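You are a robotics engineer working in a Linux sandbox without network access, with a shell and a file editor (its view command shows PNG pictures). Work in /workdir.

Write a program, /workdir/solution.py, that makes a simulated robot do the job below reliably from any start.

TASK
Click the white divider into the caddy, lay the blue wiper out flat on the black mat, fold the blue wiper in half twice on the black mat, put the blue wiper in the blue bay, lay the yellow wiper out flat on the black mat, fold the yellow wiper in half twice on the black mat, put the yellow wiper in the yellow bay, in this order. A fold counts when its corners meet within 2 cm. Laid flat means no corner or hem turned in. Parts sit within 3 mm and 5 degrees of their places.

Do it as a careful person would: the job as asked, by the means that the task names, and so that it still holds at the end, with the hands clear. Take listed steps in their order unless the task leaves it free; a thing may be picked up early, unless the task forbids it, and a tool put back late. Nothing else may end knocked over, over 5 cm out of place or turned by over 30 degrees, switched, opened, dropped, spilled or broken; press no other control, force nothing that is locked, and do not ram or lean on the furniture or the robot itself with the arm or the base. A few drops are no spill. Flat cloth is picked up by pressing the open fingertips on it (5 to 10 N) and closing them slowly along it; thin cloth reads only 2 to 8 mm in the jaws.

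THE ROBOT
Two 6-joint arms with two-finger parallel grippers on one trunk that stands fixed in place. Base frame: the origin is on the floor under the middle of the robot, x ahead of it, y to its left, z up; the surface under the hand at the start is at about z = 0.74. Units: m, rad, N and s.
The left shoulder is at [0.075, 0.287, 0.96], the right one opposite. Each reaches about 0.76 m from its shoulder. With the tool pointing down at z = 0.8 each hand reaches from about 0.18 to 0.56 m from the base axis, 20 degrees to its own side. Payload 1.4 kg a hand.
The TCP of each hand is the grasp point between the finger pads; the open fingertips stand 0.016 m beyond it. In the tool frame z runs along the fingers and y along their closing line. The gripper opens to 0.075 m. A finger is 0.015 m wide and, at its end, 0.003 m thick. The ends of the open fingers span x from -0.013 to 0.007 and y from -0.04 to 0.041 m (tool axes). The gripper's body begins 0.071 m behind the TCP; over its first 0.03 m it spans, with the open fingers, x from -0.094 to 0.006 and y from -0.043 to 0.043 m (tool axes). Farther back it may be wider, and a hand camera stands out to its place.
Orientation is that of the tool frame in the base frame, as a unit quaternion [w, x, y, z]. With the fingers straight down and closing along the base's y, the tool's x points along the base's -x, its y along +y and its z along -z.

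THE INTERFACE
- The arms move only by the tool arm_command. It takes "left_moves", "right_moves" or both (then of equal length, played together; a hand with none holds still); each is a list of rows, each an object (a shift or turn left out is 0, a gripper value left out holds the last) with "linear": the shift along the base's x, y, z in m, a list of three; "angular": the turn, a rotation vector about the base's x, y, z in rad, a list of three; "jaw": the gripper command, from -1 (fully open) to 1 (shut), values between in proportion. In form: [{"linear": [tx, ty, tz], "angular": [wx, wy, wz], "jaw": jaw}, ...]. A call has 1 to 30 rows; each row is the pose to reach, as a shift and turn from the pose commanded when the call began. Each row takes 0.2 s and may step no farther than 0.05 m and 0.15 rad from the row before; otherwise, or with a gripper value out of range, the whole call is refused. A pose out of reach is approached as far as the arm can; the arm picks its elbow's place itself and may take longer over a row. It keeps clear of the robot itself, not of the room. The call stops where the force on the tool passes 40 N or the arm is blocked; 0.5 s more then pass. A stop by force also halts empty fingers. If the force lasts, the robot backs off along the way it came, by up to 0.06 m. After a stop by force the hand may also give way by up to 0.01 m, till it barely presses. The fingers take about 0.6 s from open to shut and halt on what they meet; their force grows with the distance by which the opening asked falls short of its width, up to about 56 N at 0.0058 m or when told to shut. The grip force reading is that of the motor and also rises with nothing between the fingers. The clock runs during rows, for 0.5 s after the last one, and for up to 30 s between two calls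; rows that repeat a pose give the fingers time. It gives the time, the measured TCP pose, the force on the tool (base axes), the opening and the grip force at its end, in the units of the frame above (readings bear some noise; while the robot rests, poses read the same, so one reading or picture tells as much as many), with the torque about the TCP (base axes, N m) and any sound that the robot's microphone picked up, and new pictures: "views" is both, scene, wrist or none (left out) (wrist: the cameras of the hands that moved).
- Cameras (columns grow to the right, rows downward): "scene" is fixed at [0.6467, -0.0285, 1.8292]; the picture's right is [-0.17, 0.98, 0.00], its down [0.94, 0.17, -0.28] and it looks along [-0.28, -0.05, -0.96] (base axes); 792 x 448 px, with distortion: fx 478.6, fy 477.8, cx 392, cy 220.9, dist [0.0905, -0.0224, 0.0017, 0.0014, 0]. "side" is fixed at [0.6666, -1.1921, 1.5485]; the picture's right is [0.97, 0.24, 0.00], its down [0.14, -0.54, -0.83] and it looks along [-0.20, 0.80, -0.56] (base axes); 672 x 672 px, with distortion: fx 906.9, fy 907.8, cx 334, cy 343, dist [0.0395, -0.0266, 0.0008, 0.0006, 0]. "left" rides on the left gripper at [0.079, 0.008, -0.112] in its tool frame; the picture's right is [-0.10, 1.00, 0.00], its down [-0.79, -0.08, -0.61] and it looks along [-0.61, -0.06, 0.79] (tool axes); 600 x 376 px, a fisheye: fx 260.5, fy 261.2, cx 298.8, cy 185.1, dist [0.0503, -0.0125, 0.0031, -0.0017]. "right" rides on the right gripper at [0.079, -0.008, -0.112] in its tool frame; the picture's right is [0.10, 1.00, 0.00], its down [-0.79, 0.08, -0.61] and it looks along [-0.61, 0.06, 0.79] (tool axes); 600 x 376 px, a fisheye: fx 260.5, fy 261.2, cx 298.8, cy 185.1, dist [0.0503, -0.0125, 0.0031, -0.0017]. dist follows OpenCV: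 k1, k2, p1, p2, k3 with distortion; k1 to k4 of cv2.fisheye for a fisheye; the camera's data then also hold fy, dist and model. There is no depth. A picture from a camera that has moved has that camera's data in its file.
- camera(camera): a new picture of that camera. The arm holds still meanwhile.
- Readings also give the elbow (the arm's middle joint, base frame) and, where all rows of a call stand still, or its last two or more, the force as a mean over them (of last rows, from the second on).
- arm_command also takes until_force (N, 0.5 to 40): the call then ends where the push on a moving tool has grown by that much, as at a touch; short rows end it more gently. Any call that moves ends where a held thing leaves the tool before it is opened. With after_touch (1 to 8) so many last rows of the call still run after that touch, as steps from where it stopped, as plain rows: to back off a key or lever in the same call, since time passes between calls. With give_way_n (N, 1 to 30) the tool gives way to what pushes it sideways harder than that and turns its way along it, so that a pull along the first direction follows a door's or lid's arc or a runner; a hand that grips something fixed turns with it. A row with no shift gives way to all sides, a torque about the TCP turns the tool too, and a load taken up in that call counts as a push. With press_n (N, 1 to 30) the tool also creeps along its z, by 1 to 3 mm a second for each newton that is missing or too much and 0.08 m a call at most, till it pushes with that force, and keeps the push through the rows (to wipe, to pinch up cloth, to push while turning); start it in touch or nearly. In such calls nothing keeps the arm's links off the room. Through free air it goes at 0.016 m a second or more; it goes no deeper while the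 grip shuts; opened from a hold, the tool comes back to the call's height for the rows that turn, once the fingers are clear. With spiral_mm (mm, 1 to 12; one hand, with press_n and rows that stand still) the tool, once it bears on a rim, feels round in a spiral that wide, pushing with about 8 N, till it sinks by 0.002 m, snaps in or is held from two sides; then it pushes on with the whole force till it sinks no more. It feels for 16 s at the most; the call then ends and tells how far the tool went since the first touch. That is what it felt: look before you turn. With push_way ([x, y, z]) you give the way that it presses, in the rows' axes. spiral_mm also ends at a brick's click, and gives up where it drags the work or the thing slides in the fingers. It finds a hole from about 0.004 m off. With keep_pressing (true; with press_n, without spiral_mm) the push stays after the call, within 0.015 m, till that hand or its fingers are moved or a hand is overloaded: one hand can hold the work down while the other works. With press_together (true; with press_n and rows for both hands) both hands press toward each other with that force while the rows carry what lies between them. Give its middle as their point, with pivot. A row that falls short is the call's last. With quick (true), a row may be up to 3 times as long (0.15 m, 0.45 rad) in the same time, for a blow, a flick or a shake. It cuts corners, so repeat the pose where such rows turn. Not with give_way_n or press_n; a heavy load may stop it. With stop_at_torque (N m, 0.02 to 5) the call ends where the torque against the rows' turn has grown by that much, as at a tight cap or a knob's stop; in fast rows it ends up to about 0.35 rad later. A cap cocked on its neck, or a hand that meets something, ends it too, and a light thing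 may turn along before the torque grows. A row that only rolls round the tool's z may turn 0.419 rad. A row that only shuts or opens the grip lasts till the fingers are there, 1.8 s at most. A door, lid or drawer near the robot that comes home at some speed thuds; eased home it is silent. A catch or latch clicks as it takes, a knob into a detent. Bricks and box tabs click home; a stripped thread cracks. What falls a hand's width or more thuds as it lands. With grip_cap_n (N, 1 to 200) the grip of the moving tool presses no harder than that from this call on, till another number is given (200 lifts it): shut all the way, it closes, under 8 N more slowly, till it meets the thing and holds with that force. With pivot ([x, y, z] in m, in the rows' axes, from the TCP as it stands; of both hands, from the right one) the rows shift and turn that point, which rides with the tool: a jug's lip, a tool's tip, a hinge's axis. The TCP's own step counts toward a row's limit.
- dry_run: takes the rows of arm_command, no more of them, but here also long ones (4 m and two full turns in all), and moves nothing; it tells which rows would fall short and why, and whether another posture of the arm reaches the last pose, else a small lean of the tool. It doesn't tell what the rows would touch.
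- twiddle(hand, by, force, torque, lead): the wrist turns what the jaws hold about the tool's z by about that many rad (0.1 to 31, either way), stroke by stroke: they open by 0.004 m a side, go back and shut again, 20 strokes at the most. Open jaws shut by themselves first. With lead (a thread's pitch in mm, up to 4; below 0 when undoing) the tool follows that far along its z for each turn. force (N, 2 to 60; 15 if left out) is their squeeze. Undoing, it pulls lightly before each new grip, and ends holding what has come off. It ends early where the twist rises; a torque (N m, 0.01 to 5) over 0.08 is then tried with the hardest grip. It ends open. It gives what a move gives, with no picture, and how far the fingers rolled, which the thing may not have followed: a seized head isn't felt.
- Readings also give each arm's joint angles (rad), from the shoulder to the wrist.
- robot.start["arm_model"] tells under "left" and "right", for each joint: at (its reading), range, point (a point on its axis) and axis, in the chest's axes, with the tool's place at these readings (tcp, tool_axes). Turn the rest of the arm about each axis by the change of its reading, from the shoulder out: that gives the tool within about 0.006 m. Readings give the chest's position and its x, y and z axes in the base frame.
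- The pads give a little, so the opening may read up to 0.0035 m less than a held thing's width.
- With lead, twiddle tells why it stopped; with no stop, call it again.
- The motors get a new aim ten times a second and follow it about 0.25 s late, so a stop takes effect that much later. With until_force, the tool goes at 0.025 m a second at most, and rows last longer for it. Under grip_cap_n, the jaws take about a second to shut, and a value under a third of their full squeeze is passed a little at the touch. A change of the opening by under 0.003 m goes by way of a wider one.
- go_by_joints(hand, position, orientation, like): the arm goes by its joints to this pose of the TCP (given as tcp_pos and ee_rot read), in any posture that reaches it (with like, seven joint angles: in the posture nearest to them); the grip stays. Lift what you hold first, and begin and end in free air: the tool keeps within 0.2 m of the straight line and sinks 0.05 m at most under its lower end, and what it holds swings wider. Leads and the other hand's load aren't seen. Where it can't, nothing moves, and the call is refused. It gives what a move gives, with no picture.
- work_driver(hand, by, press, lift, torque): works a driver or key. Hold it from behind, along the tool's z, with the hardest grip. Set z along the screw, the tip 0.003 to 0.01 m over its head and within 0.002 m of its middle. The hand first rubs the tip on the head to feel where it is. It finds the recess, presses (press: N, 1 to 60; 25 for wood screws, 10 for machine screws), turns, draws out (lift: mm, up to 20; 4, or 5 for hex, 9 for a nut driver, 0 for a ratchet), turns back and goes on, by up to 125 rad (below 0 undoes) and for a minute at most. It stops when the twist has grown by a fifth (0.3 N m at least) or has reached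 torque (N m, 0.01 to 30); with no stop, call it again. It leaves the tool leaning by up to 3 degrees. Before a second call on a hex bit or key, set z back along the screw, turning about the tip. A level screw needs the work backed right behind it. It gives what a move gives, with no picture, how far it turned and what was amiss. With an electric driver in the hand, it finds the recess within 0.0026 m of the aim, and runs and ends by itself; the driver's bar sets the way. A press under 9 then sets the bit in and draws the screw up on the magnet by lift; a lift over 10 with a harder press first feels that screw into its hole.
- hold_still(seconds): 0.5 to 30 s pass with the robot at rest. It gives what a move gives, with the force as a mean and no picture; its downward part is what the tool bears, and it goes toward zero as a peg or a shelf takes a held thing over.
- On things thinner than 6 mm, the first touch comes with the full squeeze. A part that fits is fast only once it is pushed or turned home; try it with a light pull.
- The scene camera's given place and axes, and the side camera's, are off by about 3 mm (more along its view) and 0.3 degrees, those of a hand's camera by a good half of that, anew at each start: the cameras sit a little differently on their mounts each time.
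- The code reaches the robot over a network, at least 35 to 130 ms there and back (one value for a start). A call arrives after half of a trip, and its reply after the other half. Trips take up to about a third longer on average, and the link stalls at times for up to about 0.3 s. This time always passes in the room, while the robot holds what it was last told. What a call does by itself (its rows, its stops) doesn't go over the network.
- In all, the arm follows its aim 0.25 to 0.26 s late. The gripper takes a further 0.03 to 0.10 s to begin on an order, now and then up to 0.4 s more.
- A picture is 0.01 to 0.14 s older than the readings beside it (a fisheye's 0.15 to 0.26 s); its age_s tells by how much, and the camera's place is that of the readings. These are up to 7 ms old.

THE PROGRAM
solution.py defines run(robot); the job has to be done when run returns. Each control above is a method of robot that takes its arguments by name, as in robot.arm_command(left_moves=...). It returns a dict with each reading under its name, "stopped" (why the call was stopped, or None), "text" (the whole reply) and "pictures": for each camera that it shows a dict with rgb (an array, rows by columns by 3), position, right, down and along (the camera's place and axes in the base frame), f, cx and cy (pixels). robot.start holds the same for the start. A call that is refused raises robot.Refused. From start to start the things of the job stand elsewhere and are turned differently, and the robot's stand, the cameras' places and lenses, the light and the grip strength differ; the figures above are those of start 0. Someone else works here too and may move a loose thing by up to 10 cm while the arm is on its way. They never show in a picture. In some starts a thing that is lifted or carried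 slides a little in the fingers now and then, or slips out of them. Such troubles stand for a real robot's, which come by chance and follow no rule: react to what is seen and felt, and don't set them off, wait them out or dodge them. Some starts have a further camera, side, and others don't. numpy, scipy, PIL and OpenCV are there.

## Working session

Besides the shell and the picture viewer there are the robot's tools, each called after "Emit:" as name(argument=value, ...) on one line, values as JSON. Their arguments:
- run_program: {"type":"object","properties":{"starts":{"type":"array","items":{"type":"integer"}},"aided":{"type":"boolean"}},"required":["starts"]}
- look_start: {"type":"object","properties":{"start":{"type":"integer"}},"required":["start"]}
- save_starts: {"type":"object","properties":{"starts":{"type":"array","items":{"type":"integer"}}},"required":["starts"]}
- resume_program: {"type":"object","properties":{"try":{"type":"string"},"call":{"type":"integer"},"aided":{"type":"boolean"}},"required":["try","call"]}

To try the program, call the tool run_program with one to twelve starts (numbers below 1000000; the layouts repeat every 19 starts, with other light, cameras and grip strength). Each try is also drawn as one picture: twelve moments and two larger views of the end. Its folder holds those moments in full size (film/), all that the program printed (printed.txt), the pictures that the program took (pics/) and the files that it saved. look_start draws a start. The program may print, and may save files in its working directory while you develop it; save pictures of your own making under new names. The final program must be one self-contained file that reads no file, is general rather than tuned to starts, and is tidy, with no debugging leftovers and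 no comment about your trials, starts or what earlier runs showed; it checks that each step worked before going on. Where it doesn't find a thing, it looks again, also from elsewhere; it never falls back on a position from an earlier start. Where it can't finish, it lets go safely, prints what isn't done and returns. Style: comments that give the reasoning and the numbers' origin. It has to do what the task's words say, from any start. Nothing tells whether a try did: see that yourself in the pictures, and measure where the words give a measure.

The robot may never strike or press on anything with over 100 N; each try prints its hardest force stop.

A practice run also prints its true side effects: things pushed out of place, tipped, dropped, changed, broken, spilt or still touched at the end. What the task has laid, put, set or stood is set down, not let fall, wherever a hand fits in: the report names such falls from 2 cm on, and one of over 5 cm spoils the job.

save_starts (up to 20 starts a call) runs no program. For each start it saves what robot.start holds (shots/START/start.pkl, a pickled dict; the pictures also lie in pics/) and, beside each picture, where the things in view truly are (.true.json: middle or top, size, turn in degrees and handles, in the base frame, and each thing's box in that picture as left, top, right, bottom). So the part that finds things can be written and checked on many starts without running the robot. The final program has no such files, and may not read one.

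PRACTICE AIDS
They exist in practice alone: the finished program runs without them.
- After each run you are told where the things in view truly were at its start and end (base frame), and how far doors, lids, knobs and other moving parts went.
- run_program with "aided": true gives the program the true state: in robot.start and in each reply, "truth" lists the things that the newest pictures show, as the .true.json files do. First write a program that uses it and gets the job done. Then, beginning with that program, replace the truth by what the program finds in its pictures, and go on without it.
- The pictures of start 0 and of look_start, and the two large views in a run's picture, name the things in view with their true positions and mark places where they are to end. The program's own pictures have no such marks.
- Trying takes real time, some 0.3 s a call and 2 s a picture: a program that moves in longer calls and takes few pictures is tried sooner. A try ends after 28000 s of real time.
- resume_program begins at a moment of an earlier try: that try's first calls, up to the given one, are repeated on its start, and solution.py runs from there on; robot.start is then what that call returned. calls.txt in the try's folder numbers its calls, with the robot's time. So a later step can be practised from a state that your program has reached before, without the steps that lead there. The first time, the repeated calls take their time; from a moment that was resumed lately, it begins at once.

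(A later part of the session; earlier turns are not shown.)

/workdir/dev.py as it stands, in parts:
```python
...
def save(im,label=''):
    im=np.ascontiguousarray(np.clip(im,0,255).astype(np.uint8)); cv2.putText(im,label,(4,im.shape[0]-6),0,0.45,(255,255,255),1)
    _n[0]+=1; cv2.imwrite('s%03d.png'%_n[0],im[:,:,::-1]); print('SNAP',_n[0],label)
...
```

```bash
cd /workdir; cat parts/30_arms.py parts/20_landmarks.py
```

```text
# ----------------------------------------------------------------------------------------------
# The arms. A pose is (place of the fingertips, orientation of the tool).
# ----------------------------------------------------------------------------------------------

HANDS = ("left", "right")
SIDE = {"left": 1, "right": -1}
TIP = np.array([-0.003, 0.0, 0.016])  # middle of the fingers' ends, from the TCP, in tool axes
OPEN = 0.075
POINT_DOWN = Rotation.from_matrix(np.diag([-1.0, 1.0, -1.0]))
# Link lengths and joint ranges, read off robot.start["arm_model"].
SHOULDER_OUT, SHOULDER_Z, UPPER_ARM, FOREARM, WRIST_LINK = 0.02, 0.96, 0.264, 0.2522, 0.074
WRIST_FROM_TCP = np.array([-0.0442, 0.0, -0.1665])
MOST_TWIST = 104  # the wrist rolls by 118 degrees either way; leaning the tool uses up the rest
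# The hand's camera hangs under a tool that leans outward: at this tilt it clears the table by 2 cm.
LOW_TILT = 38
CLEAR_OF_TRUNK = 0.215  # the least x for the middle of a hand's camera
TRAVEL_Z = TABLE_Z + 0.075  # the divider and a crumpled wiper stand up to 66 mm high


def tool(yaw, tilt=0.0, roll=0.0):
    """Fingers down and closing across the heading yaw.

    Their tips lean that way by tilt, and the wrist to the left of it by roll.
    """
    return Rotation.from_euler("ZXY", [yaw, -roll, -tilt], degrees=True) * POINT_DOWN


def lean(turn, way, angle):
    """The orientation with the wrist swung toward the heading way."""
    return Rotation.from_rotvec(toward(way + 90) * np.radians(angle)) * turn


def tool_angles(turn):
    """The yaw, tilt and roll from which tool() makes this orientation."""
    yaw, roll, tilt = (turn * POINT_DOWN).as_euler("ZXY", degrees=True)
    return yaw, -tilt, -roll


def hands_apart(poses):
    """Whether two grippers keep clear, each taken as 6 cm balls round body, camera and wrist."""
    balls = np.array([(-0.055, 0, -0.09), (0, 0, -0.09), (0.06, 0, -0.115), WRIST_FROM_TCP])
    one, other = (tip + turn.apply(balls - TIP) for tip, turn in poses)
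    return norm(one[:, None] - other, axis=-1).min() > 0.12


class Hand:
    """One arm's reach, and what its camera has shown about the error of its readings."""

    # The error (rotation vector, shift) is taken as offsets of the six joints, plus the scene
    # camera's own offset, plus a part that changes over a hand's width, plus the gears' play.
    JOINT_SPREAD = np.radians([1.5, 2.5, 3.5, 4.0, 1.5, 2.5]) ** 2
    FRAME_SPREAD = np.diag([0.006] * 3 + [0.006] * 3) ** 2
    LOCAL_SPREAD = np.diag([0.005] * 3 + [0.002] * 3) ** 2
    PLAY_SPREAD = np.diag([0.003] * 3 + [0.0015] * 3) ** 2

    def __init__(self, name, start):
        self.name = name
        self.base = at(start["arm_model"][name]["point"][0], SHOULDER_Z)
        self.sightings, self.weights = [], []

    def posture(self, tip, turn):
        """Inverse kinematics: least room to a joint's end (rad), the joints' axes and places."""
        axes = turn.as_matrix()
        wrist = tip + axes @ (WRIST_FROM_TCP - TIP)
        out = unit(at(wrist - self.base, 0))
        across = np.array([-out[1], out[0], 0.0])
        pitch = np.arctan2(axes[:, 2] @ out, axes[2, 2]) % (2 * np.pi)
        shoulder = self.base + SHOULDER_OUT * out
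        knuckle = wrist - WRIST_LINK * (np.sin(pitch) * out + np.cos(pitch) * UP)
        span = knuckle - shoulder
        cosine = (span @ span - UPPER_ARM ** 2 - FOREARM ** 2) / (2 * UPPER_ARM * FOREARM)
        bend = np.arccos(min(max(cosine, -1), 1))
        lift = np.arctan2(span @ out, span[2]) - np.arctan2(FOREARM * np.sin(bend),
                                                            UPPER_ARM + FOREARM * np.cos(bend))
        elbow = shoulder + UPPER_ARM * (np.sin(lift) * out + np.cos(lift) * UP)
        swing = np.sin(pitch) * UP - np.cos(pitch) * out
        # The elbow reads 0.24 rad when straight; it is kept 0.3 rad short of that singularity.
        room = min(bend - 0.3, 2.814 - bend, 2.059 - lift, 1.535 + lift,
                   1.535 - abs(pitch - lift - bend - 0.24),
                   2.059 - np.arccos(min(max(-axes[:, 0] @ swing, -1), 1)))
        return (room, np.array([UP, across, across, across, swing, axes[:, 2]]),
                np.array([self.base, shoulder, elbow, knuckle, wrist, wrist]))

    def bearing(self, point):
        return heading(point - self.base)

    def least_tilt(self, tip, yaw, least=0):
        """The least tilt with which the fingertips reach a place, or None."""
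        if self.bearing(tip) * SIDE[self.name] < -57:
            return None  # farther across, the forearm would meet the trunk
        if abs(yaw - self.bearing(tip)) > MOST_TWIST:
            return None
        most = min(80, LOW_TILT + 250 * max(tip[2] - TABLE_Z - 0.01, 0))
        error = self.error(tip, tool(yaw, least))
        read_tip, undo = tip - error[3:], Rotation.from_rotvec(-error[:3])
        for tilt in np.arange(min(least, most), most + 1, 2):
            if self.posture(read_tip, undo * tool(yaw, tilt))[0] > 0.13:
                return tilt
        return None

    def pose(self, tip, yaw, least=0):
        tilt = self.least_tilt(tip, yaw, least)
        return tip, tool(yaw, max(least, LOW_TILT) if tilt is None else tilt)

    def leaning(self, tip, turn):
        """The pose with its fingertips leant outward just as far as the reach needs."""
        axis = toward(self.bearing(tip) - 90)
        for angle in np.radians(np.arange(0, 62, 2)):
            pose = tip, Rotation.from_rotvec(angle * axis) * turn
            if self.posture(*self.corrected(pose, -1))[0] > 0.13:
                break
        return pose

    def _features(self, tip, turn):
        _, axes, places = self.posture(tip, turn)
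        jacobian = np.hstack([axes, np.cross(axes, tip - places)]).T
        return jacobian, np.concatenate([tip / 0.12, turn.as_matrix().ravel() / 1.2])

    def _kinship(self, a, b):
        near = np.exp(-0.5 * np.sum((a[1] - b[1]) ** 2))
        return (a[0] * self.JOINT_SPREAD) @ b[0].T + self.FRAME_SPREAD + near * self.LOCAL_SPREAD

    def error(self, tip, turn):
        """The expected error of the readings at a pose (Gaussian process regression)."""
        if not self.sightings:
            return np.zeros(6)
        here = self._features(tip, turn)
        error = sum(self._kinship(here, s[0]) @ w for s, w in zip(self.sightings, self.weights))
        # The play stays as last seen so long as the hand has hardly moved.
        still = np.exp(-0.5 * np.sum((here[1] - self.sightings[-1][0][1]) ** 2) / 0.6 ** 2)
        return error + still * self.PLAY_SPREAD @ self.weights[-1]

    def learn(self, tip, turn, error, spread):
        self.sightings = self.sightings[-19:] + [(self._features(tip, turn), error, spread)]
        matrix = np.block([[self._kinship(a[0], b[0]) + (a is b) * (a[2] + self.PLAY_SPREAD)
                            for b in self.sightings] for a in self.sightings])
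        errors = np.concatenate([s[1] for s in self.sightings])
        self.weights = np.linalg.solve(matrix, errors).reshape(-1, 6)

    def corrected(self, pose, sign):
        """From a read pose to the true one (sign 1), or back (sign -1)."""
        error = sign * self.error(*pose)
        return pose[0] + error[3:], Rotation.from_rotvec(error[:3]) * pose[1]


class Arms:
    """Moves the hands to true poses and gives pictures with true camera places."""

    def __init__(self, robot):
        self.robot, self.reply = robot, robot.start
        self.hand = {name: Hand(name, robot.start) for name in HANDS}
        self.commanded = {name: self.read(name) for name in HANDS}
        self.landmarks = self.grey_patch = None
        self.tint = {}

    def read(self, name):
        w, x, y, z = self.reply[name + "_ee_rot"]
        turn = Rotation.from_quat([x, y, z, w])
        return self.reply[name + "_tcp_pos"] + turn.apply(TIP), turn

    def where(self, name):
        return self.hand[name].corrected(self.read(name), 1)

    def gap(self, name):
        return self.reply[name + "_finger_gap"]

    def squeeze(self, name):
        return self.reply[name + "_grasp_force"]

    def heard(self):
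        return self.reply["text"].partition("heard:")[2].partition("\n")[0]

    def push(self, name):
        """How hard the hand bears on what is under it."""
        return self.reply.get(name + "_mean force", self.reply[name + "_force"])[2]

    def play(self, rows, views=None, **options):
        """Play each hand's rows of (fingertips, orientation, opening), given as they are read.

        Tells whether all of them were reached.
        """
        if "press_n" in options:
            options["push_way"] = [0, 0, -1]  # along leaning fingers it would skid
        while all(rows.values()):
            call = dict(options)
            for name in rows:
                tip, turn = self.commanded[name]
                moves = call[name + "_moves"] = []
                for to, to_turn, gap in rows[name][:30]:
                    shift = to - to_turn.apply(TIP) - tip + turn.apply(TIP)
                    moves.append({"linear": shift.tolist(),
                                  "angular": (to_turn * turn.inv()).as_rotvec().tolist()})
                    if gap is not None:
                        moves[-1]["jaw"] = float(np.clip(1 - 2 * gap / OPEN, -1, 1))
                    self.commanded[name] = to, to_turn
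                if views and len(rows[name]) <= 30:
                    call["views"] = views
            self.reply = self.robot.arm_command(**call)
            text = self.reply["text"]
            short = bool(self.reply["stopped"]) or "out of reach" in text
            if short or "press_n" in options:
                self.settle(rows)
            # Cloth that only settles in the jaws stops a call too; the caller checks its grip.
            stirred = re.search(r"stopped in row (\d+).*left the tool", text)
            if short and not stirred:
                return False
            rows = {name: r[int(stirred[1]) if stirred else 30:] for name, r in rows.items()}
            if stirred and all(rows.values()):  # the arm was behind its rows when it stopped
                bridge = self.rows_through({name: r[0][:2] for name, r in rows.items()}, 0.2, None)
                rows = {name: bridge[name][:-1] + rows[name] for name in rows}
        return True

    def rows_through(self, ways, speed, gap):
        rows, last = {name: [] for name in ways}, dict(self.commanded)
        gaps = gap if isinstance(gap, dict) else dict.fromkeys(ways, gap)
        for stage in zip(*map(listed, ways.values())):
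            goal = dict(zip(ways, stage))
            shift = {name: goal[name][0] - last[name][0] for name in ways}
            swing = {name: (goal[name][1] * last[name][1].inv()).as_rotvec() for name in ways}
            # A row lasts 0.2 s and may turn 0.15 rad.
            count = max(int(max(norm(shift[name]) / (0.2 * speed), norm(swing[name]) / 0.12))
                        for name in ways) + 1
            for name, share in itertools.product(ways, np.arange(1, count + 1) / count):
                rows[name].append((last[name][0] + share * shift[name],
                                   Rotation.from_rotvec(share * swing[name]) * last[name][1],
                                   gaps[name]))
            last = goal
        return rows

    def move(self, ways, **options):
        """Move hands together through true poses: ways holds a pose or a list for each hand."""
        return self.glide({name: [self.hand[name].corrected(pose, -1) for pose in listed(way)]
                           for name, way in ways.items()}, **options)

    def glide(self, ways, speed=0.15, gap=None, rest=0, **options):
        """The same for poses as they are read; rest rows at the end let the arm catch up."""
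        rows = self.rows_through(ways, speed, gap)
        if options.get("views"):
            rest = max(rest, 3)  # the arm and the picture are each a quarter of a second late
        return self.play({name: r + r[-1:] * rest for name, r in rows.items()}, **options)

    def travel(self, goals, **options):
        """Go to poses in arcs round the shoulders, high enough to pass over everything."""
        ways = {}
        for name, (goal, goal_turn) in goals.items():
            hand, ends = self.hand[name], (self.where(name), (goal, goal_turn))
            floor = TRAVEL_Z if norm((goal - ends[0][0])[:2]) > 0.03 else 0
            ends = np.array([(hand.bearing(tip), norm((tip - hand.base)[:2]), max(tip[2], floor),
                              *tool_angles(turn)) for tip, turn in ends])
            twists = wrap(ends[:, 3] - ends[:, 0])
            ends[:, 3] = ends[:, 0] + np.clip(twists, -MOST_TWIST, MOST_TWIST)
            ways[name] = [hand.leaning(at(hand.base + radius * toward(bearing), z), tool(*turn))
                          for bearing, radius, z, *turn in np.linspace(*ends, 5)]
            ways[name].append((goal, goal_turn))
        done = self.move(ways, speed=0.22, rest=1, **options)
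        self.settle(goals)
        return done

    def untangle(self, name, tip, turn):
        """Let the robot find its own way to a pose, where a straight one has failed."""
        try:
            self.reply = self.robot.go_by_joints(hand=name,
                                                 position=(tip - turn.apply(TIP)).tolist(),
                                                 orientation=np.roll(turn.as_quat(), 1).tolist())
        except self.robot.Refused as refusal:
            print(f"The {name} arm finds no way: {refusal}")
        self.settle([name])

    def stay(self, names, gaps, **options):
        """Hold the pose for one row for each opening in gaps (None leaves the fingers be)."""
        return self.play({name: [(*self.commanded[name], gap) for gap in gaps] for name in names},
                         **options)

    def rise(self, names, height, **options):
        """Lift straight up, leaning the tool only where the reach needs it."""
        poses = {name: self.where(name) for name in names}
        done = self.move({name: self.hand[name].leaning(tip + height * UP, turn)
                          for name, (tip, turn) in poses.items()}, **options)
        self.settle(names)
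        return done

    def settle(self, names):
        """In free air the arm rests where it is told: this sheds what pressing left unknown."""
        self.commanded.update({name: self.read(name) for name in names})

    def picture(self, camera):
        """The picture that came with the last move, or a new one, without its colour cast."""
        cam = self.reply["pictures"].pop(camera, None)
        cam = dict(cam or self.robot.camera(camera=camera)["pictures"][camera])
        cam["clear"] = np.ones(cam["rgb"].shape[:2], bool)
        if camera in HANDS:
            cam["clear"] = clear_of_gripper(cam, *self.read(camera), self.gap(camera))
        if camera not in self.tint and self.grey_patch is not None:
            seen = sample(cam["rgb"] * cam["clear"][..., None], project(cam, self.grey_patch))
            grey = seen[(seen.min(-1) > 25) & (seen.min(-1) > 0.7 * seen.max(-1))]
            if len(grey) > 400:
                self.tint[camera] = np.float32(grey.mean() / grey.mean(0))
        cam["rgb"] = cam["rgb"] * self.tint.get(camera, np.ones(3, np.float32))
        return cam

    def look(self, name, landmarks=None):
        """A picture of the hand's camera at its true place; the hand learns from it."""
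        cam, hand, (tip, turn) = self.picture(name), self.hand[name], self.read(name)
        guess = hand.error(tip, turn)
        edges = (landmarks or self.landmarks)(displaced(cam, guess, tip)["position"])

        def model(x):
            # The table's rim is known to 2 mm only. Taken as exact, the narrow strip between it
            # and the mat would set the scale, and put the hand's height off by a centimetre.
            shifted = edges.copy()
            shifted[:, :3] += x[6] * edges[:, 3:6] * (edges[:, 6:] == TABLE_RIM)
            return displaced(cam, x[:6], tip), shifted

        # Unseen, the hand may be 6 degrees (30 pixels) off; later, a degree or two.
        angle, shift, reaches = 0.06, 0.012, (30, 20, 10, 5, 3, 3)
        if len(hand.sightings) > 1:
            angle, shift, reaches = 0.015, 0.006, (12, 7, 4, 3)
        x, information, fitted = fit_edges(model, edge_layers(cam), np.append(guess, 0),
                                           np.diag([angle] * 3 + [shift] * 3 + [0.002]) ** 2,
                                           reaches)
        if len(fitted) >= 35:
            # Neighbouring edge points err alike, so they count half.
            known = information / 2 + np.diag(np.power([0.1] * 3 + [0.01] * 3 + [0.002], -2))
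            hand.learn(tip, turn, x[:6], np.linalg.inv(known)[:6, :6])
        cam["located"] = len(fitted) >= 100
        error = x[:6] if cam["located"] else hand.error(tip, turn)
        cam["hand"] = tip + error[3:], Rotation.from_rotvec(error[:3]) * turn
        return displaced(cam, error, tip)


def clear_of_gripper(cam, tip, turn, gap):
    """The pixels of a hand's camera that lie inside its image circle and beside the gripper."""
    g = gap / 2
    # Hulls, in tool axes, that just cover a finger and the gripper's body in the picture.
    finger = np.array([(0.004, g - 0.001, 0.018), (0.004, g + 0.005, 0.018),
                       (0.008, g + 0.013, -0.03), (0.012, g + 0.021, -0.068),
                       (0.004, g + 0.02, -0.082), (-0.055, g - 0.002, -0.068),
                       (0.008, g - 0.001, -0.068)])
    body = [(0.008, s * y, z) for s in (1, -1)
            for y, z in ((0.044, -0.071), (0, -0.071), (0.04, -0.095), (0.03, -0.125))]
    clear = np.zeros(cam["rgb"].shape[:2], np.uint8)
    cv2.circle(clear, (round(cam["cx"]), round(cam["cy"])), clear.shape[1] // 2 - 2, 1, -1)
    for solid in (finger, finger * [1, -1, 1], body):
        pixels = project(cam, tip + turn.apply(solid - TIP))
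        cv2.fillConvexPoly(clear, cv2.convexHull(pixels.astype(np.int32)), 0)
    return clear > 0


# ----------------------------------------------------------------------------------------------
# Straight edges as landmarks. The hand is truly some degrees and millimetres from where it is
# read, so its camera is located by the borders of the mat, the table top and the bay labels.
# ----------------------------------------------------------------------------------------------

# The bright side of an edge: the table round a dark thing, a label, or the table at its own rim.
GREEN_EDGE, LABEL_EDGE, TABLE_RIM = range(3)


def greenish(rgb, in_glare=0.02):
    """Where the table top shows. Ratios of channels stay the same in shade, but pale in glare."""
    log = np.log(rgb + 6)
    green = log[..., 1] - (log[..., 0] + log[..., 2]) / 2  # table about 0.2, grey things 0
    least = np.interp(rgb[..., 1], [130, 200], [0.08, in_glare])
    return (green > least) & (np.abs(log[..., 0] - log[..., 2] + 0.08) < 0.42)


def coloured(rgb):
    """Where something is strongly blue or yellow."""
    return np.abs(np.log((rgb[..., 0] + 6) / (rgb[..., 2] + 6))) > 0.55


def edge_points(polygon, bright_inside, kind, step):
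    """Rows of (point, direction to the bright side, kind) round an anticlockwise polygon."""
    rows = []
    for a, b in zip(polygon, np.roll(polygon, -1, axis=0)):
        along = unit(b - a)
        bright = np.cross(UP, along) * (1 if bright_inside else -1)
        rows += [[*(a + along * s), *bright, kind]
                 for s in np.arange(step, norm(b - a) - step / 2, step)]
    return np.array(rows)


def edge_layers(cam):
    """Brightness, is table green, is strongly coloured, is not hidden."""
    rgb = cv2.GaussianBlur(cam["rgb"].astype(np.float32), (0, 0), 0.7)
    soft = cv2.GaussianBlur(rgb, (0, 0), 1.0)
    return np.dstack([rgb.max(-1), greenish(soft), coloured(soft), cam["clear"]])


def match_edges(cam, edges, layers, reach):
    """Seek each edge point up to reach pixels across its edge: indices, pixels, normals."""
    points, bright = edges[:, :3], edges[:, 3:6]
    pixel = project(cam, points)
    along = project(cam, points + 0.001 * np.cross(bright, UP)) - pixel
    normal = along[:, ::-1] * [-1, 1] / (norm(along, axis=1)[:, None] + 1e-12)
    per_mm = ((project(cam, points + 0.001 * bright) - pixel) * normal).sum(1)
    normal *= np.sign(per_mm)[:, None]
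    shown = ((pixel > 3) & (pixel < np.array(layers.shape[1::-1]) - 4)).all(1)
    ahead = (points - cam["position"]) @ cam["along"] > 0.02
    index = np.flatnonzero(shown & ahead & (np.abs(per_mm) > 0.1))
    if not len(index):
        return index, pixel[index], normal[index]
    steps = np.arange(-reach - 4, reach + 4.01, 0.5)
    line = sample(layers, pixel[index, None] + steps[:, None] * normal[index, None])
    k = 7  # the two sides are read 3.5 pixels from the edge, outside the lens's blur
    steps, here, light, dark = steps[k:-k], line[:, k:-k], line[:, 2 * k:], line[:, :-2 * k]
    slope = line[:, k + 1:1 - k, 0] - line[:, k - 1:-1 - k, 0]
    good = (light[..., 3] > 0.99) & (dark[..., 3] > 0.99) & (dark[..., 1:3] < 0.5).all(-1)
    good &= light[..., 0] + 4 > 1.2 * (dark[..., 0] + 4)
    label = (light[..., 2] > 0.5) | (light[..., 0] > 200)  # coloured, or bleached by glare
    good &= np.where(edges[index, 6, None] == LABEL_EDGE, label, light[..., 1] > 0.5)
    good[:, 1:-1] &= (slope[:, 1:-1] >= slope[:, :-2]) & (slope[:, 1:-1] > slope[:, 2:])
    good[:, [0, -1]] = False
    score = good * slope / (here[..., 0] + 10) * np.exp(-0.5 * (steps / reach) ** 2)
    row = np.flatnonzero(score.max(1) > 0.03)
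    peak, index = score.argmax(1)[row], index[row]
    a, b, c = (slope[row, peak + i] for i in (-1, 0, 1))
    offset = steps[peak] + 0.25 * (a - c) / (a - 2 * b + c - 1e-9)
    return index, pixel[index] + offset[:, None] * normal[index], normal[index]


def fit_edges(model, layers, guess, spread, reaches):
    """Robustly fit x so that model(x), a camera and edges, matches, in an ever narrower search.

    spread is the covariance of the guess. Gives x, the information that the picture alone
    holds about x, and the indices of the edge points that fit within a pixel.
    """
    x, prior = guess.copy(), np.linalg.inv(spread)
    for reach in reaches:
        index, pixel, normal = match_edges(*model(x), layers, reach)
        if len(index) < 6:
            return guess, np.zeros_like(prior), index[:0]

        def miss(v):
            cam, edges = model(v)
            return ((project(cam, edges[index, :3]) - pixel) * normal).sum(1)

        now, step = miss(x), np.zeros(len(x))
        slope = np.column_stack([(miss(x + 1e-4 * e) - now) / 1e-4 for e in np.eye(len(x))])
        for scale in reach / np.array([2, 3, 5, 7, 7]):
            left = now + slope @ step
            weight = 1 / (1 + (left / scale) ** 2) / (2 * scale) ** 2
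            information = slope.T @ (slope * weight[:, None])
            step -= np.linalg.solve(information + prior,
                                    slope.T @ (weight * left) + prior @ (x + step - guess))
        x = x + step
    return x, information, index[np.abs(miss(x)) < 1]
```

```bash
cd /workdir; cat parts/40_bench.py parts/10_geometry.py; python3 -c "
from PIL import Image
d='runs/296_start258/pics/'
ims=[Image.open(d+n).convert('RGB') for n in ('005_right.png','017_right.png')]
W=Image.new('RGB',(1200*1,376*2+600))
for i,m in enumerate(ims): W.paste(m,(600*i,0))
s=Image.open(d+'004_scene.png').convert('RGB').crop((150,50,650,400)).resize((1200,840),Image.LANCZOS)
W.paste(s,(0,376))
W.crop((0,0,1200,1216)).save('tmp/a.png')
"; ls runs/296_start258
```

```text
# ----------------------------------------------------------------------------------------------
# The rigid things on the bench. Their sizes were measured on the parts themselves.
# ----------------------------------------------------------------------------------------------

MAT_SIZE, MAT_Z = (0.43, 0.40), TABLE_Z + 0.003
CADDY_SIZE, CADDY_FLOOR_Z, CADDY_RIM_Z = (0.374, 0.184), TABLE_Z + 0.004, TABLE_Z + 0.036
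LABEL_SIZE, LABEL_Z = (0.15, 0.15), TABLE_Z + 0.007  # one on each bay's floor
BAYS = {"blue": -0.096, "yellow": 0.096}  # from the caddy's middle along its length
BENCH_LOW, BENCH_HIGH = (0.1, -0.85), (1.0, 0.8)  # a little more than the two arms can reach
PARKED = {name: (np.array([0.11, 0.57 * SIDE[name], 0.93]), tool(65 * SIDE[name]))
          for name in HANDS}  # beside the robot, where no arm hides the bench


def seek(view, score, angles):
    """Place, heading and value of the best match of a pattern of rectangles.

    score(mean) gives the pattern's value at each cell, where mean(image, size, ahead, aside)
    is the image's mean over a rectangle that lies so far from the cell in the pattern's axes.
    """
    def mean(image, size, ahead=0.0, aside=0.0):
        cells = int(np.hypot(abs(ahead) + size[0] / 2, abs(aside) + size[1] / 2) / view.pitch) + 1
        x, y = np.mgrid[-cells:cells + 1, -cells:cells + 1] * view.pitch
        c, s, _ = toward(angle)
        inside = np.minimum(size[0] / 2 - np.abs(c * x + s * y - ahead),
                            size[1] / 2 - np.abs(c * y - s * x - aside))
        kernel = np.clip(inside / view.pitch + 0.5, 0, 1)
        return cv2.filter2D(image.astype(np.float32), -1, kernel / kernel.sum())

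    best = (None, None, -np.inf)
    for angle in angles:
        value = score(mean)
        cell = np.unravel_index(value.argmax(), value.shape)
        if value[cell] > best[2]:
            best = (view.points[cell], float(angle), float(value[cell]))
    return best


def morph(mask, operation, cells):
    disc = cv2.getStructuringElement(cv2.MORPH_ELLIPSE, (2 * cells + 1,) * 2)
    return cv2.morphologyEx(mask.astype(np.uint8), operation, disc) > 0


def fit_level(cam, edges, middle, reaches=(6, 4, 3, 2)):
    """How far edges must be shifted and turned about middle to fit, and how many then do."""
    def model(x):
        return displaced(cam, -np.array([0, 0, x[2], x[0], x[1], 0]), middle + at(x, 0)), edges

    x, _, fitted = fit_edges(model, edge_layers(cam), np.zeros(3),
                             np.diag([0.02, 0.02, 0.1]) ** 2, reaches)
    return at(x, 0), np.degrees(x[2]), fitted


class Bench:
    """Where the table top, the mat and the caddy are."""

    def __init__(self, cam):
        view = TopView(cam, BENCH_LOW, BENCH_HIGH, MAT_Z, 0.005)
        green = morph(greenish(view.rgb, 0.06) & view.seen, cv2.MORPH_OPEN, 2)
        if green.sum() * view.pitch ** 2 < 0.1:
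            raise Trouble("the table top is not in view")
        dark = (view.rgb.max(-1) < 0.65 * np.median(view.rgb[green, 1])) & view.seen
        dark = np.where(coloured(view.rgb), 0.7, dark)  # a wiper may be lying on it
        rim = np.add(MAT_SIZE, 0.1)
        middle, angle, _ = seek(view, lambda mean: mean(dark, MAT_SIZE) + 2 * mean(green, rim)
                                - 2 * mean(green, MAT_SIZE), range(-90, 90, 3))
        shift, turn, fitted = fit_level(cam, self._mat_edges(middle, angle), middle)
        if len(fitted) < 80:  # of about 200 points round the mat
            raise Trouble("the mat is not in view")
        self.mat, self.mat_angle = middle + shift, angle + turn
        self.mat_outline = rectangle(self.mat, *MAT_SIZE, self.mat_angle)
        self.table, table_edges = self._table(cam, view.points, green)
        self.fixed_edges = np.vstack([self._mat_edges(self.mat, self.mat_angle), *table_edges])
        self.caddy = self.caddy_angle = None
        self.empty_bays = list(BAYS)

    @staticmethod
    def _mat_edges(middle, angle):
        return edge_points(rectangle(middle, *MAT_SIZE, angle), False, GREEN_EDGE, 0.008)

    @staticmethod
    def _table(cam, points, green):
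        """The outline of the table that the robot faces, and those of its sides that show."""
        spans = [values[counts > 0.25 * counts.max()][[0, -1]] for values, counts in
                 ((points[:, 0, 0], green.sum(1)), (points[0, :, 1], green.sum(0)))]
        outline = rectangle(at(np.mean(spans, 1), TABLE_Z), *np.ptp(spans, axis=1), 0)
        edges, sides = edge_points(outline, True, TABLE_RIM, 0.015), []
        for quarter in range(4):
            side = edges[edges[:, 3:6] @ toward(90 * quarter) > 0.9]
            pivot = side[:, :3].mean(0)
            shift, turn, fitted = fit_level(cam, side, pivot)
            spin = Rotation.from_euler("z", turn, degrees=True)
            side[:, :3] = pivot + shift + spin.apply(side[:, :3] - pivot)
            if len(fitted) >= 20:
                sides.append(side[fitted.min():fitted.max() + 1])
        return outline, sides

    def caddy_edges(self, middle, angle, eye):
        """The caddy's outline and its labels' borders, so far as the walls let eye see them."""
        middle = at(middle, LABEL_Z)
        walls = edge_points(rectangle(middle, *CADDY_SIZE, angle), False, GREEN_EDGE, 0.008)
        from_outside = ((eye - walls[:, :3]) * walls[:, 3:6]).sum(1) > 0
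        walls[:, 2] = np.where(from_outside, TABLE_Z, CADDY_RIM_Z)
        bare = [rectangle(middle + BAYS[colour] * toward(angle), *LABEL_SIZE, angle)
                for colour in self.empty_bays]
        labels = np.reshape([edge_points(label, True, LABEL_EDGE, 0.005) for label in bare],
                            (-1, walls.shape[1]))
        at_rim = mix(labels[:, :3], eye, (CADDY_RIM_Z - LABEL_Z) / (eye[2] - LABEL_Z))
        in_sight = depth_inside(rectangle(middle, *CADDY_SIZE, angle), at_rim) > 0.007
        return np.vstack([walls, labels[in_sight]])

    def find_caddy(self, cam):
        """The caddy is a frame of dark walls round two labels; it heads to the yellow one."""
        view = TopView(cam, BENCH_LOW, BENCH_HIGH, mix(TABLE_Z, CADDY_RIM_Z, 0.5), 0.005)
        light = np.log(view.rgb.max(-1) + 20)
        light[~view.seen] = np.median(light[view.seen])
        length, width = CADDY_SIZE

        def frame(mean):
            def wall(size, ahead, aside):
                inner, on, outer = (mean(light, size, ahead + d * np.sign(ahead),
                                         aside + d * np.sign(aside)) for d in (-0.04, -0.004, 0.02))
                return np.clip(np.minimum(inner, outer) - on, 0, 0.5)
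            return sum(wall((0.008, 0.12), s * length / 2, 0) + wall((0.3, 0.008), 0, s * width / 2)
                       for s in (1, -1)) / 2

        middle, angle, value = seek(view, frame, range(-90, 90, 3))
        if value < 0.6:  # four plain walls give 1
            raise Trouble("the caddy is not in view")
        middle = at(middle, CADDY_FLOOR_Z)
        warmth = (view.rgb[..., 0] - view.rgb[..., 2]) * np.sign((view.points - middle)
                                                                 @ toward(angle))
        if warmth[depth_inside(rectangle(middle, *CADDY_SIZE, angle), view.points) > 0].sum() < 0:
            angle = wrap(angle + 180)
        shift, turn, _ = fit_level(cam, self.caddy_edges(middle, angle, cam["position"]), middle)
        self.caddy, self.caddy_angle = middle + shift, angle + turn

    def caddy_outline(self):
        return rectangle(self.caddy, *CADDY_SIZE, self.caddy_angle)

    def bay(self, colour):
        return self.caddy + toward(self.caddy_angle) * BAYS[colour]

    def ground(self, point):
        if depth_inside(self.caddy_outline(), point) > 0:
            return LABEL_Z
        return MAT_Z if depth_inside(self.mat_outline, point) > 0 else TABLE_Z

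    def caddy_landmarks(self, eye):
        return self.caddy_edges(self.caddy, self.caddy_angle, eye)

    def landmarks(self, eye):
        return np.vstack([self.fixed_edges, self.caddy_landmarks(eye)])


class Workplace:
    """The arms together with what they know of the bench."""

    def __init__(self, robot):
        self.arms = Arms(robot)
        self.bench = Bench(self.overview())
        self.arms.grey_patch = TopView.grid(self.bench.mat - 0.14, self.bench.mat + 0.14, MAT_Z,
                                            0.005)
        cam = self.overview()  # now without its colour cast
        self.bench = Bench(cam)
        self.bench.find_caddy(cam)
        self.arms.landmarks = self.bench.landmarks

    def park(self, names=HANDS, views=None):
        away = {name: PARKED[name] for name in names
                if norm(self.arms.where(name)[0] - PARKED[name][0]) > 0.05}
        if away and not self.arms.travel(away, views=views):
            for name, pose in away.items():
                if not self.arms.travel({name: pose}):
                    self.arms.untangle(name, *pose)

    def overview(self):
        self.park(views="scene")
        return self.arms.picture("scene")

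    def viewpoints(self, name):
        """Pictures in which to seek a thing: the scene camera's, then a hand's from high up."""
        yield self.overview()
        for yaw in (0, -45 * SIDE[name], 30 * SIDE[name]):
            tip = at(self.arms.hand[name].base + 0.3 * toward(yaw), TABLE_Z + 0.2)
            self.arms.travel({name: (tip, tool(yaw))}, gap=OPEN, views="wrist")
            yield self.arms.look(name)


import itertools
import re

import cv2
import numpy as np
from scipy.ndimage import binary_fill_holes, gaussian_filter1d, maximum_filter1d
from scipy.spatial.transform import Rotation

# ----------------------------------------------------------------------------------------------
# Geometry and cameras. Lengths are in m; headings and tilts are in degrees.
# ----------------------------------------------------------------------------------------------

TABLE_Z = 0.74  # from the robot's description
UP = np.array([0.0, 0.0, 1.0])
norm = np.linalg.norm


class Trouble(Exception):
    """A step could not be done."""


def need(result, otherwise):
    """Pass a result on, or end the step where there is none."""
    if result is None or result is False or result is np.False_:
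        raise Trouble(otherwise)
    return result


def listed(item):
    return item if isinstance(item, list) else [item]


def wrap(angle, period=360):
    return (angle + period / 2) % period - period / 2


def heading(v):
    return np.degrees(np.arctan2(v[1], v[0]))


def toward(angle):
    return np.array([np.cos(np.radians(angle)), np.sin(np.radians(angle)), 0.0])


def spun(v, angle):
    return Rotation.from_euler("z", angle, degrees=True).apply(v)


def unit(v):
    return np.asarray(v, float) / (norm(v) + 1e-12)


def at(point, z):
    return np.array([point[0], point[1], z])


def mix(a, b, share):
    return a + (b - a) * share


def rectangle(middle, length, width, angle):
    """Corners, anticlockwise, of a level rectangle whose length lies along the heading."""
    u, v = toward(angle) * length / 2, toward(angle + 90) * width / 2
    return middle + np.array([-u - v, u - v, u + v, v - u])


def depth_inside(polygon, points):
    """How far each point lies inside a convex anticlockwise polygon (below 0: outside)."""
    a = np.asarray(polygon)[:, :2]
    along = np.roll(a, -1, axis=0) - a
    inward = np.column_stack([-along[:, 1], along[:, 0]]) / norm(along, axis=1)[:, None]
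    return (np.asarray(points)[..., :2] @ inward.T - (a * inward).sum(1)).min(-1)


def project(cam, points):
    """Pixels of points in the base frame, by OpenCV's two lens models."""
    d = np.asarray(points, float) - cam["position"]
    x, y, z = d @ cam["right"], d @ cam["down"], d @ cam["along"]
    k = cam.get("dist", np.zeros(5))
    if cam.get("model") == "fisheye":
        r = np.hypot(x, y) + 1e-12
        t = np.arctan2(r, z)
        t2 = t * t
        s = t * (1 + t2 * (k[0] + t2 * (k[1] + t2 * (k[2] + t2 * k[3])))) / r
        u, v = x * s, y * s
    else:
        a, b = x / z, y / z
        r2 = a * a + b * b
        s = 1 + r2 * (k[0] + r2 * (k[1] + r2 * k[4]))
        u = a * s + 2 * k[2] * a * b + k[3] * (r2 + 2 * a * a)
        v = b * s + k[2] * (r2 + 2 * b * b) + 2 * k[3] * a * b
    return np.stack([cam["f"] * u + cam["cx"], cam.get("fy", cam["f"]) * v + cam["cy"]], -1)


def sample(image, pixels):
    pixels = pixels.astype(np.float32)
    return cv2.remap(image, pixels[..., 0], pixels[..., 1], cv2.INTER_LINEAR)


def displaced(cam, error, pivot):
    """The camera turned by the rotation vector error[:3] about pivot and shifted by error[3:]."""
    turn = Rotation.from_rotvec(error[:3]).as_matrix()
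    axes = {name: turn @ cam[name] for name in ("right", "down", "along")}
    return dict(cam, position=pivot + turn @ (cam["position"] - pivot) + error[3:], **axes)


class TopView:
    """A picture redrawn on a level plane: rows run along the base's x, columns along its y."""

    def __init__(self, cam, low, high, z, pitch):
        self.low, self.z, self.pitch = np.asarray(low[:2], float), z, pitch
        self.points = self.grid(low, high, z, pitch)
        pixels = project(cam, self.points)
        self.rgb = sample(cam["rgb"].astype(np.float32), pixels)
        self.seen = sample(cam["clear"].astype(np.float32), pixels) > 0.99
        self.seen &= (self.points - cam["position"]) @ cam["along"] > 0

    @staticmethod
    def grid(low, high, z, pitch):
        x, y = np.meshgrid(np.arange(low[0], high[0], pitch), np.arange(low[1], high[1], pitch),
                           indexing="ij")
        return np.stack([x, y, np.full_like(x, z)], -1)

    def place(self, cells):
        """Base-frame points of OpenCV (column, row) cells."""
        xy = self.low + np.reshape(cells, (-1, 2))[:, ::-1] * self.pitch
        return np.column_stack([xy, np.full(len(xy), self.z)])

    def cell(self, points):
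        return ((np.asarray(points)[..., :2] - self.low) / self.pitch)[..., ::-1]


calls.txt
film
film.png
log.txt
pics
printed.txt
solution.py
```

View /workdir/tmp/a.png

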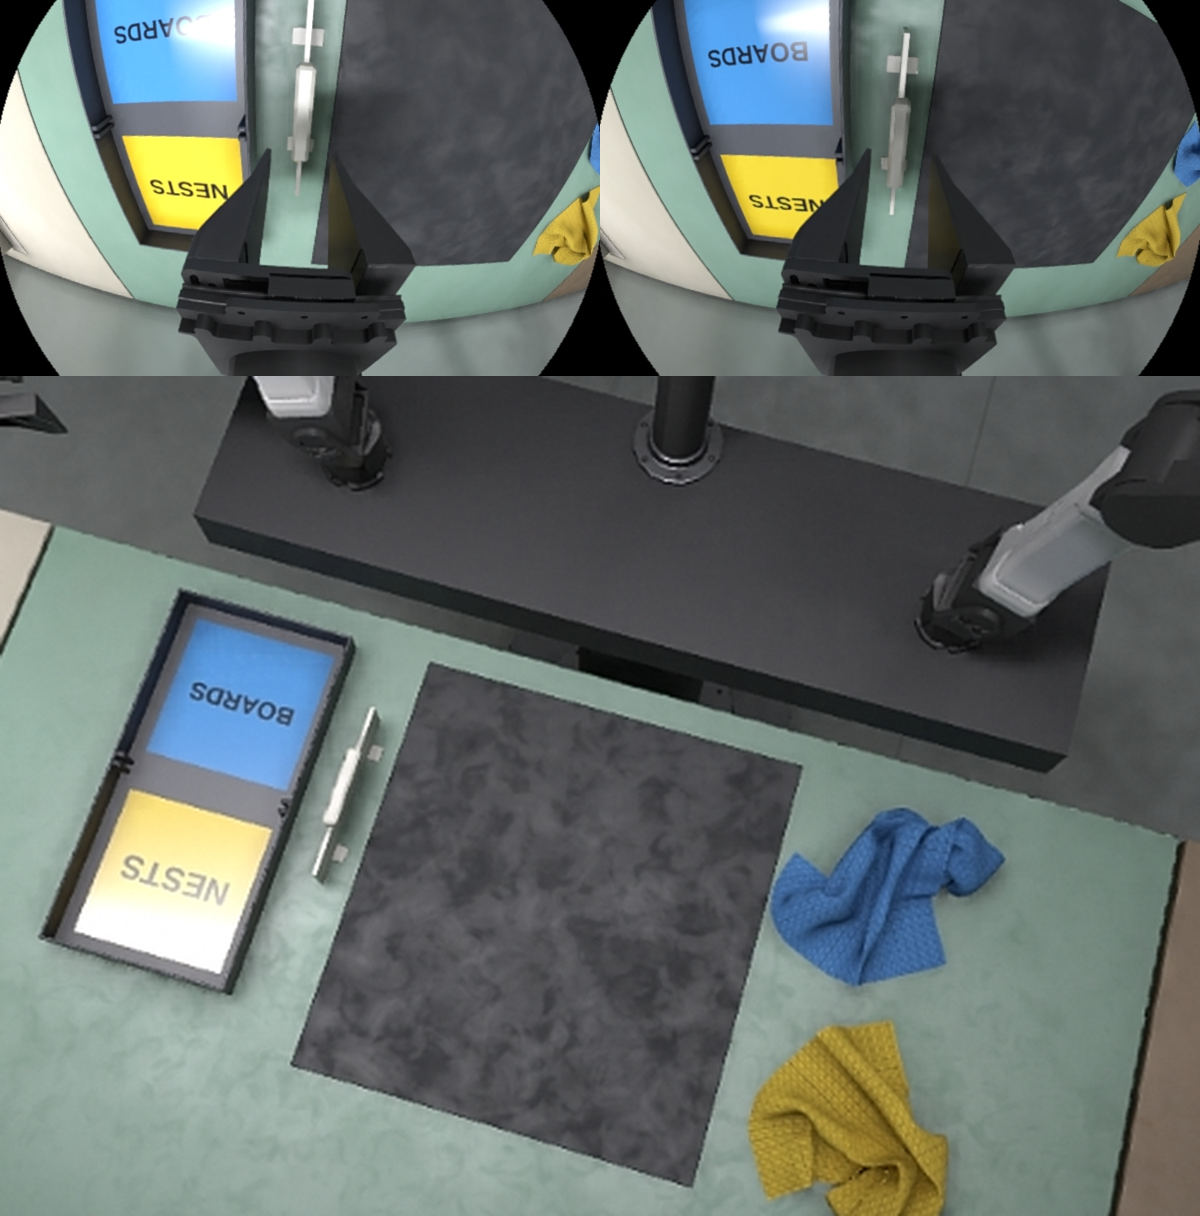

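```bash
cd /workdir; ls tmp/*.py; cat build.py; cat tmp/strips2.py; cat runs/296_start258/pics/017_right.json; grep -h "TEST plate" runs/29[0-6]_start*/log.txt | awk '{print $NF}' | sort -n | head -40 | tr '\n' ' '
```

```text
tmp/80_fold_gather.py
tmp/80_fold_leftfirst.py
tmp/80_fold_mflat.py
tmp/80_fold_mpinch.py
tmp/80_fold_over.py
tmp/80_fold_seed.py
tmp/80_fold_trace.py
tmp/80_fold_v2.py
tmp/80_fold_z2.py
tmp/80_fold_z217.py
tmp/80_fold_zbig.py
tmp/80_fold_zlay.py
tmp/80_onehand.py
tmp/closeups.py
tmp/cm.py
tmp/cp.py
tmp/cu.py
tmp/dev_0535.py
tmp/dev_old.py
tmp/dev_onehand.py
tmp/dmg.py
tmp/dmg2.py
tmp/e1.py
tmp/e2.py
tmp/e290.py
tmp/e294.py
tmp/e3.py
tmp/e4.py
tmp/e5.py
tmp/e6.py
tmp/e7.py
tmp/e8.py
tmp/e9.py
tmp/ears.py
tmp/ears2.py
tmp/ed.py
tmp/feat.py
tmp/grips.py
tmp/irons.py
tmp/lk.py
tmp/pin.py
tmp/pin2.py
tmp/pin3.py
tmp/pin4.py
tmp/pl.py
tmp/plan_test.py
tmp/rl.py
tmp/sh.py
tmp/shr.py
tmp/shr2.py
tmp/st.py
tmp/strips.py
tmp/strips2.py
tmp/t.py
tmp/te.py
tmp/x.py
tmp/x295.py
tmp/zz.py
"""Concatenate the parts into a self-contained solution.py."""
import glob,re,sys
s=''.join(open(f).read() for f in sorted(glob.glob('/workdir/parts/*.py')))
s=''.join(l for l in s.splitlines(True) if not re.match(r'\s*(print\("TEST|DEBUG\()',l))
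s=re.sub(r'\n{4,}','\n\n\n',s).rstrip()+'\n'
open('/workdir/solution.py','w').write(s); compile(s,'s','exec'); print(len(s.splitlines()),'lines; long:',sum(len(l)>100 for l in s.splitlines()))
import sys; sys.path.insert(0,'/workdir')
import an,dev,json,glob,cv2,numpy as np,re,pickle,builtins
A=np.array
for d in an.dirs(*sys.argv[1].split(',')):
    fs=sorted(glob.glob(d+'/pics/*_scene.png')); G=[cv2.imread(f)[...,::-1].astype(np.float32) for f in fs]; R=an.recs(d)
    for k,r in enumerate(R):
        if r['l']=='fold1':
            p=[q for q in R[:k] if q['l']=='flat'][-1]; c,_,b=pickle.load(open(glob.glob(d+'/k%03d_*'%p['i'])[0],'rb')); g=c['rgb'].astype(np.float32)
            n=np.argmax([np.corrcoef(g[::3,::3,1].ravel(),x[::3,::3,1].ravel())[0,1] for x in G]); c['rgb']=G[n+1]*(g.mean((0,1))/G[n].mean((0,1)))
            B=dev.Bench.__new__(dev.Bench); B.__dict__=b; o=dev.Outline.find(c,B,r['col']); q0=dev.Quad(o); q=dev.Quad(o.hull(A(r['tip'])-[.016,.016,0]))
            builtins.print(d[-3:],r['col'][0],an.I(q0.sides*1e3),'->',an.I(q.sides*1e3),'|',an.I(q.bluntness*1e3),'| d right',an.I((q.corners-q0.corners)[1,:2]*1e3),'left',an.I((q.corners-q0.corners)[2,:2]*1e3))
{"position": [0.2585, -0.2312, 0.9737], "right": [-0.1167, 0.9927, 0.0294], "down": [0.7588, 0.07, 0.6475], "along": [0.6407, 0.0979, -0.7616], "f": 260.5, "cx": 298.8, "cy": 185.1, "fy": 261.2, "dist": [0.0503, -0.0125, 0.0031, -0.0017], "model": "fisheye", "age_s": 0.168}0.0 0.0 0.0 0.016104694455862045 0.024172233417630196 0.0575154572725296 0.1320548802614212 0.1974850445985794 0.21179750561714172 0.22184160351753235 0.2569686770439148 0.2843720316886902 0.28915274143218994 0.29663166403770447 0.3004648685455322 0.30249741673469543 0.3029479682445526 0.3202780485153198 0.3209295868873596 0.3335348665714264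 0.3343418538570404 0.33873677253723145 0.3390117287635803 0.34527209401130676 0.3461899757385254 0.3508613705635071 0.35183095932006836 0.35188451409339905 0.3553107976913452 0.3553852140903473 0.35721978545188904 0.3602915108203888 0.3639467656612396 0.36444929242134094 0.3691878914833069 0.3698675036430359 0.37181100249290466 0.3723951578140259 0.3730425238609314 0.37367087602615356 
```

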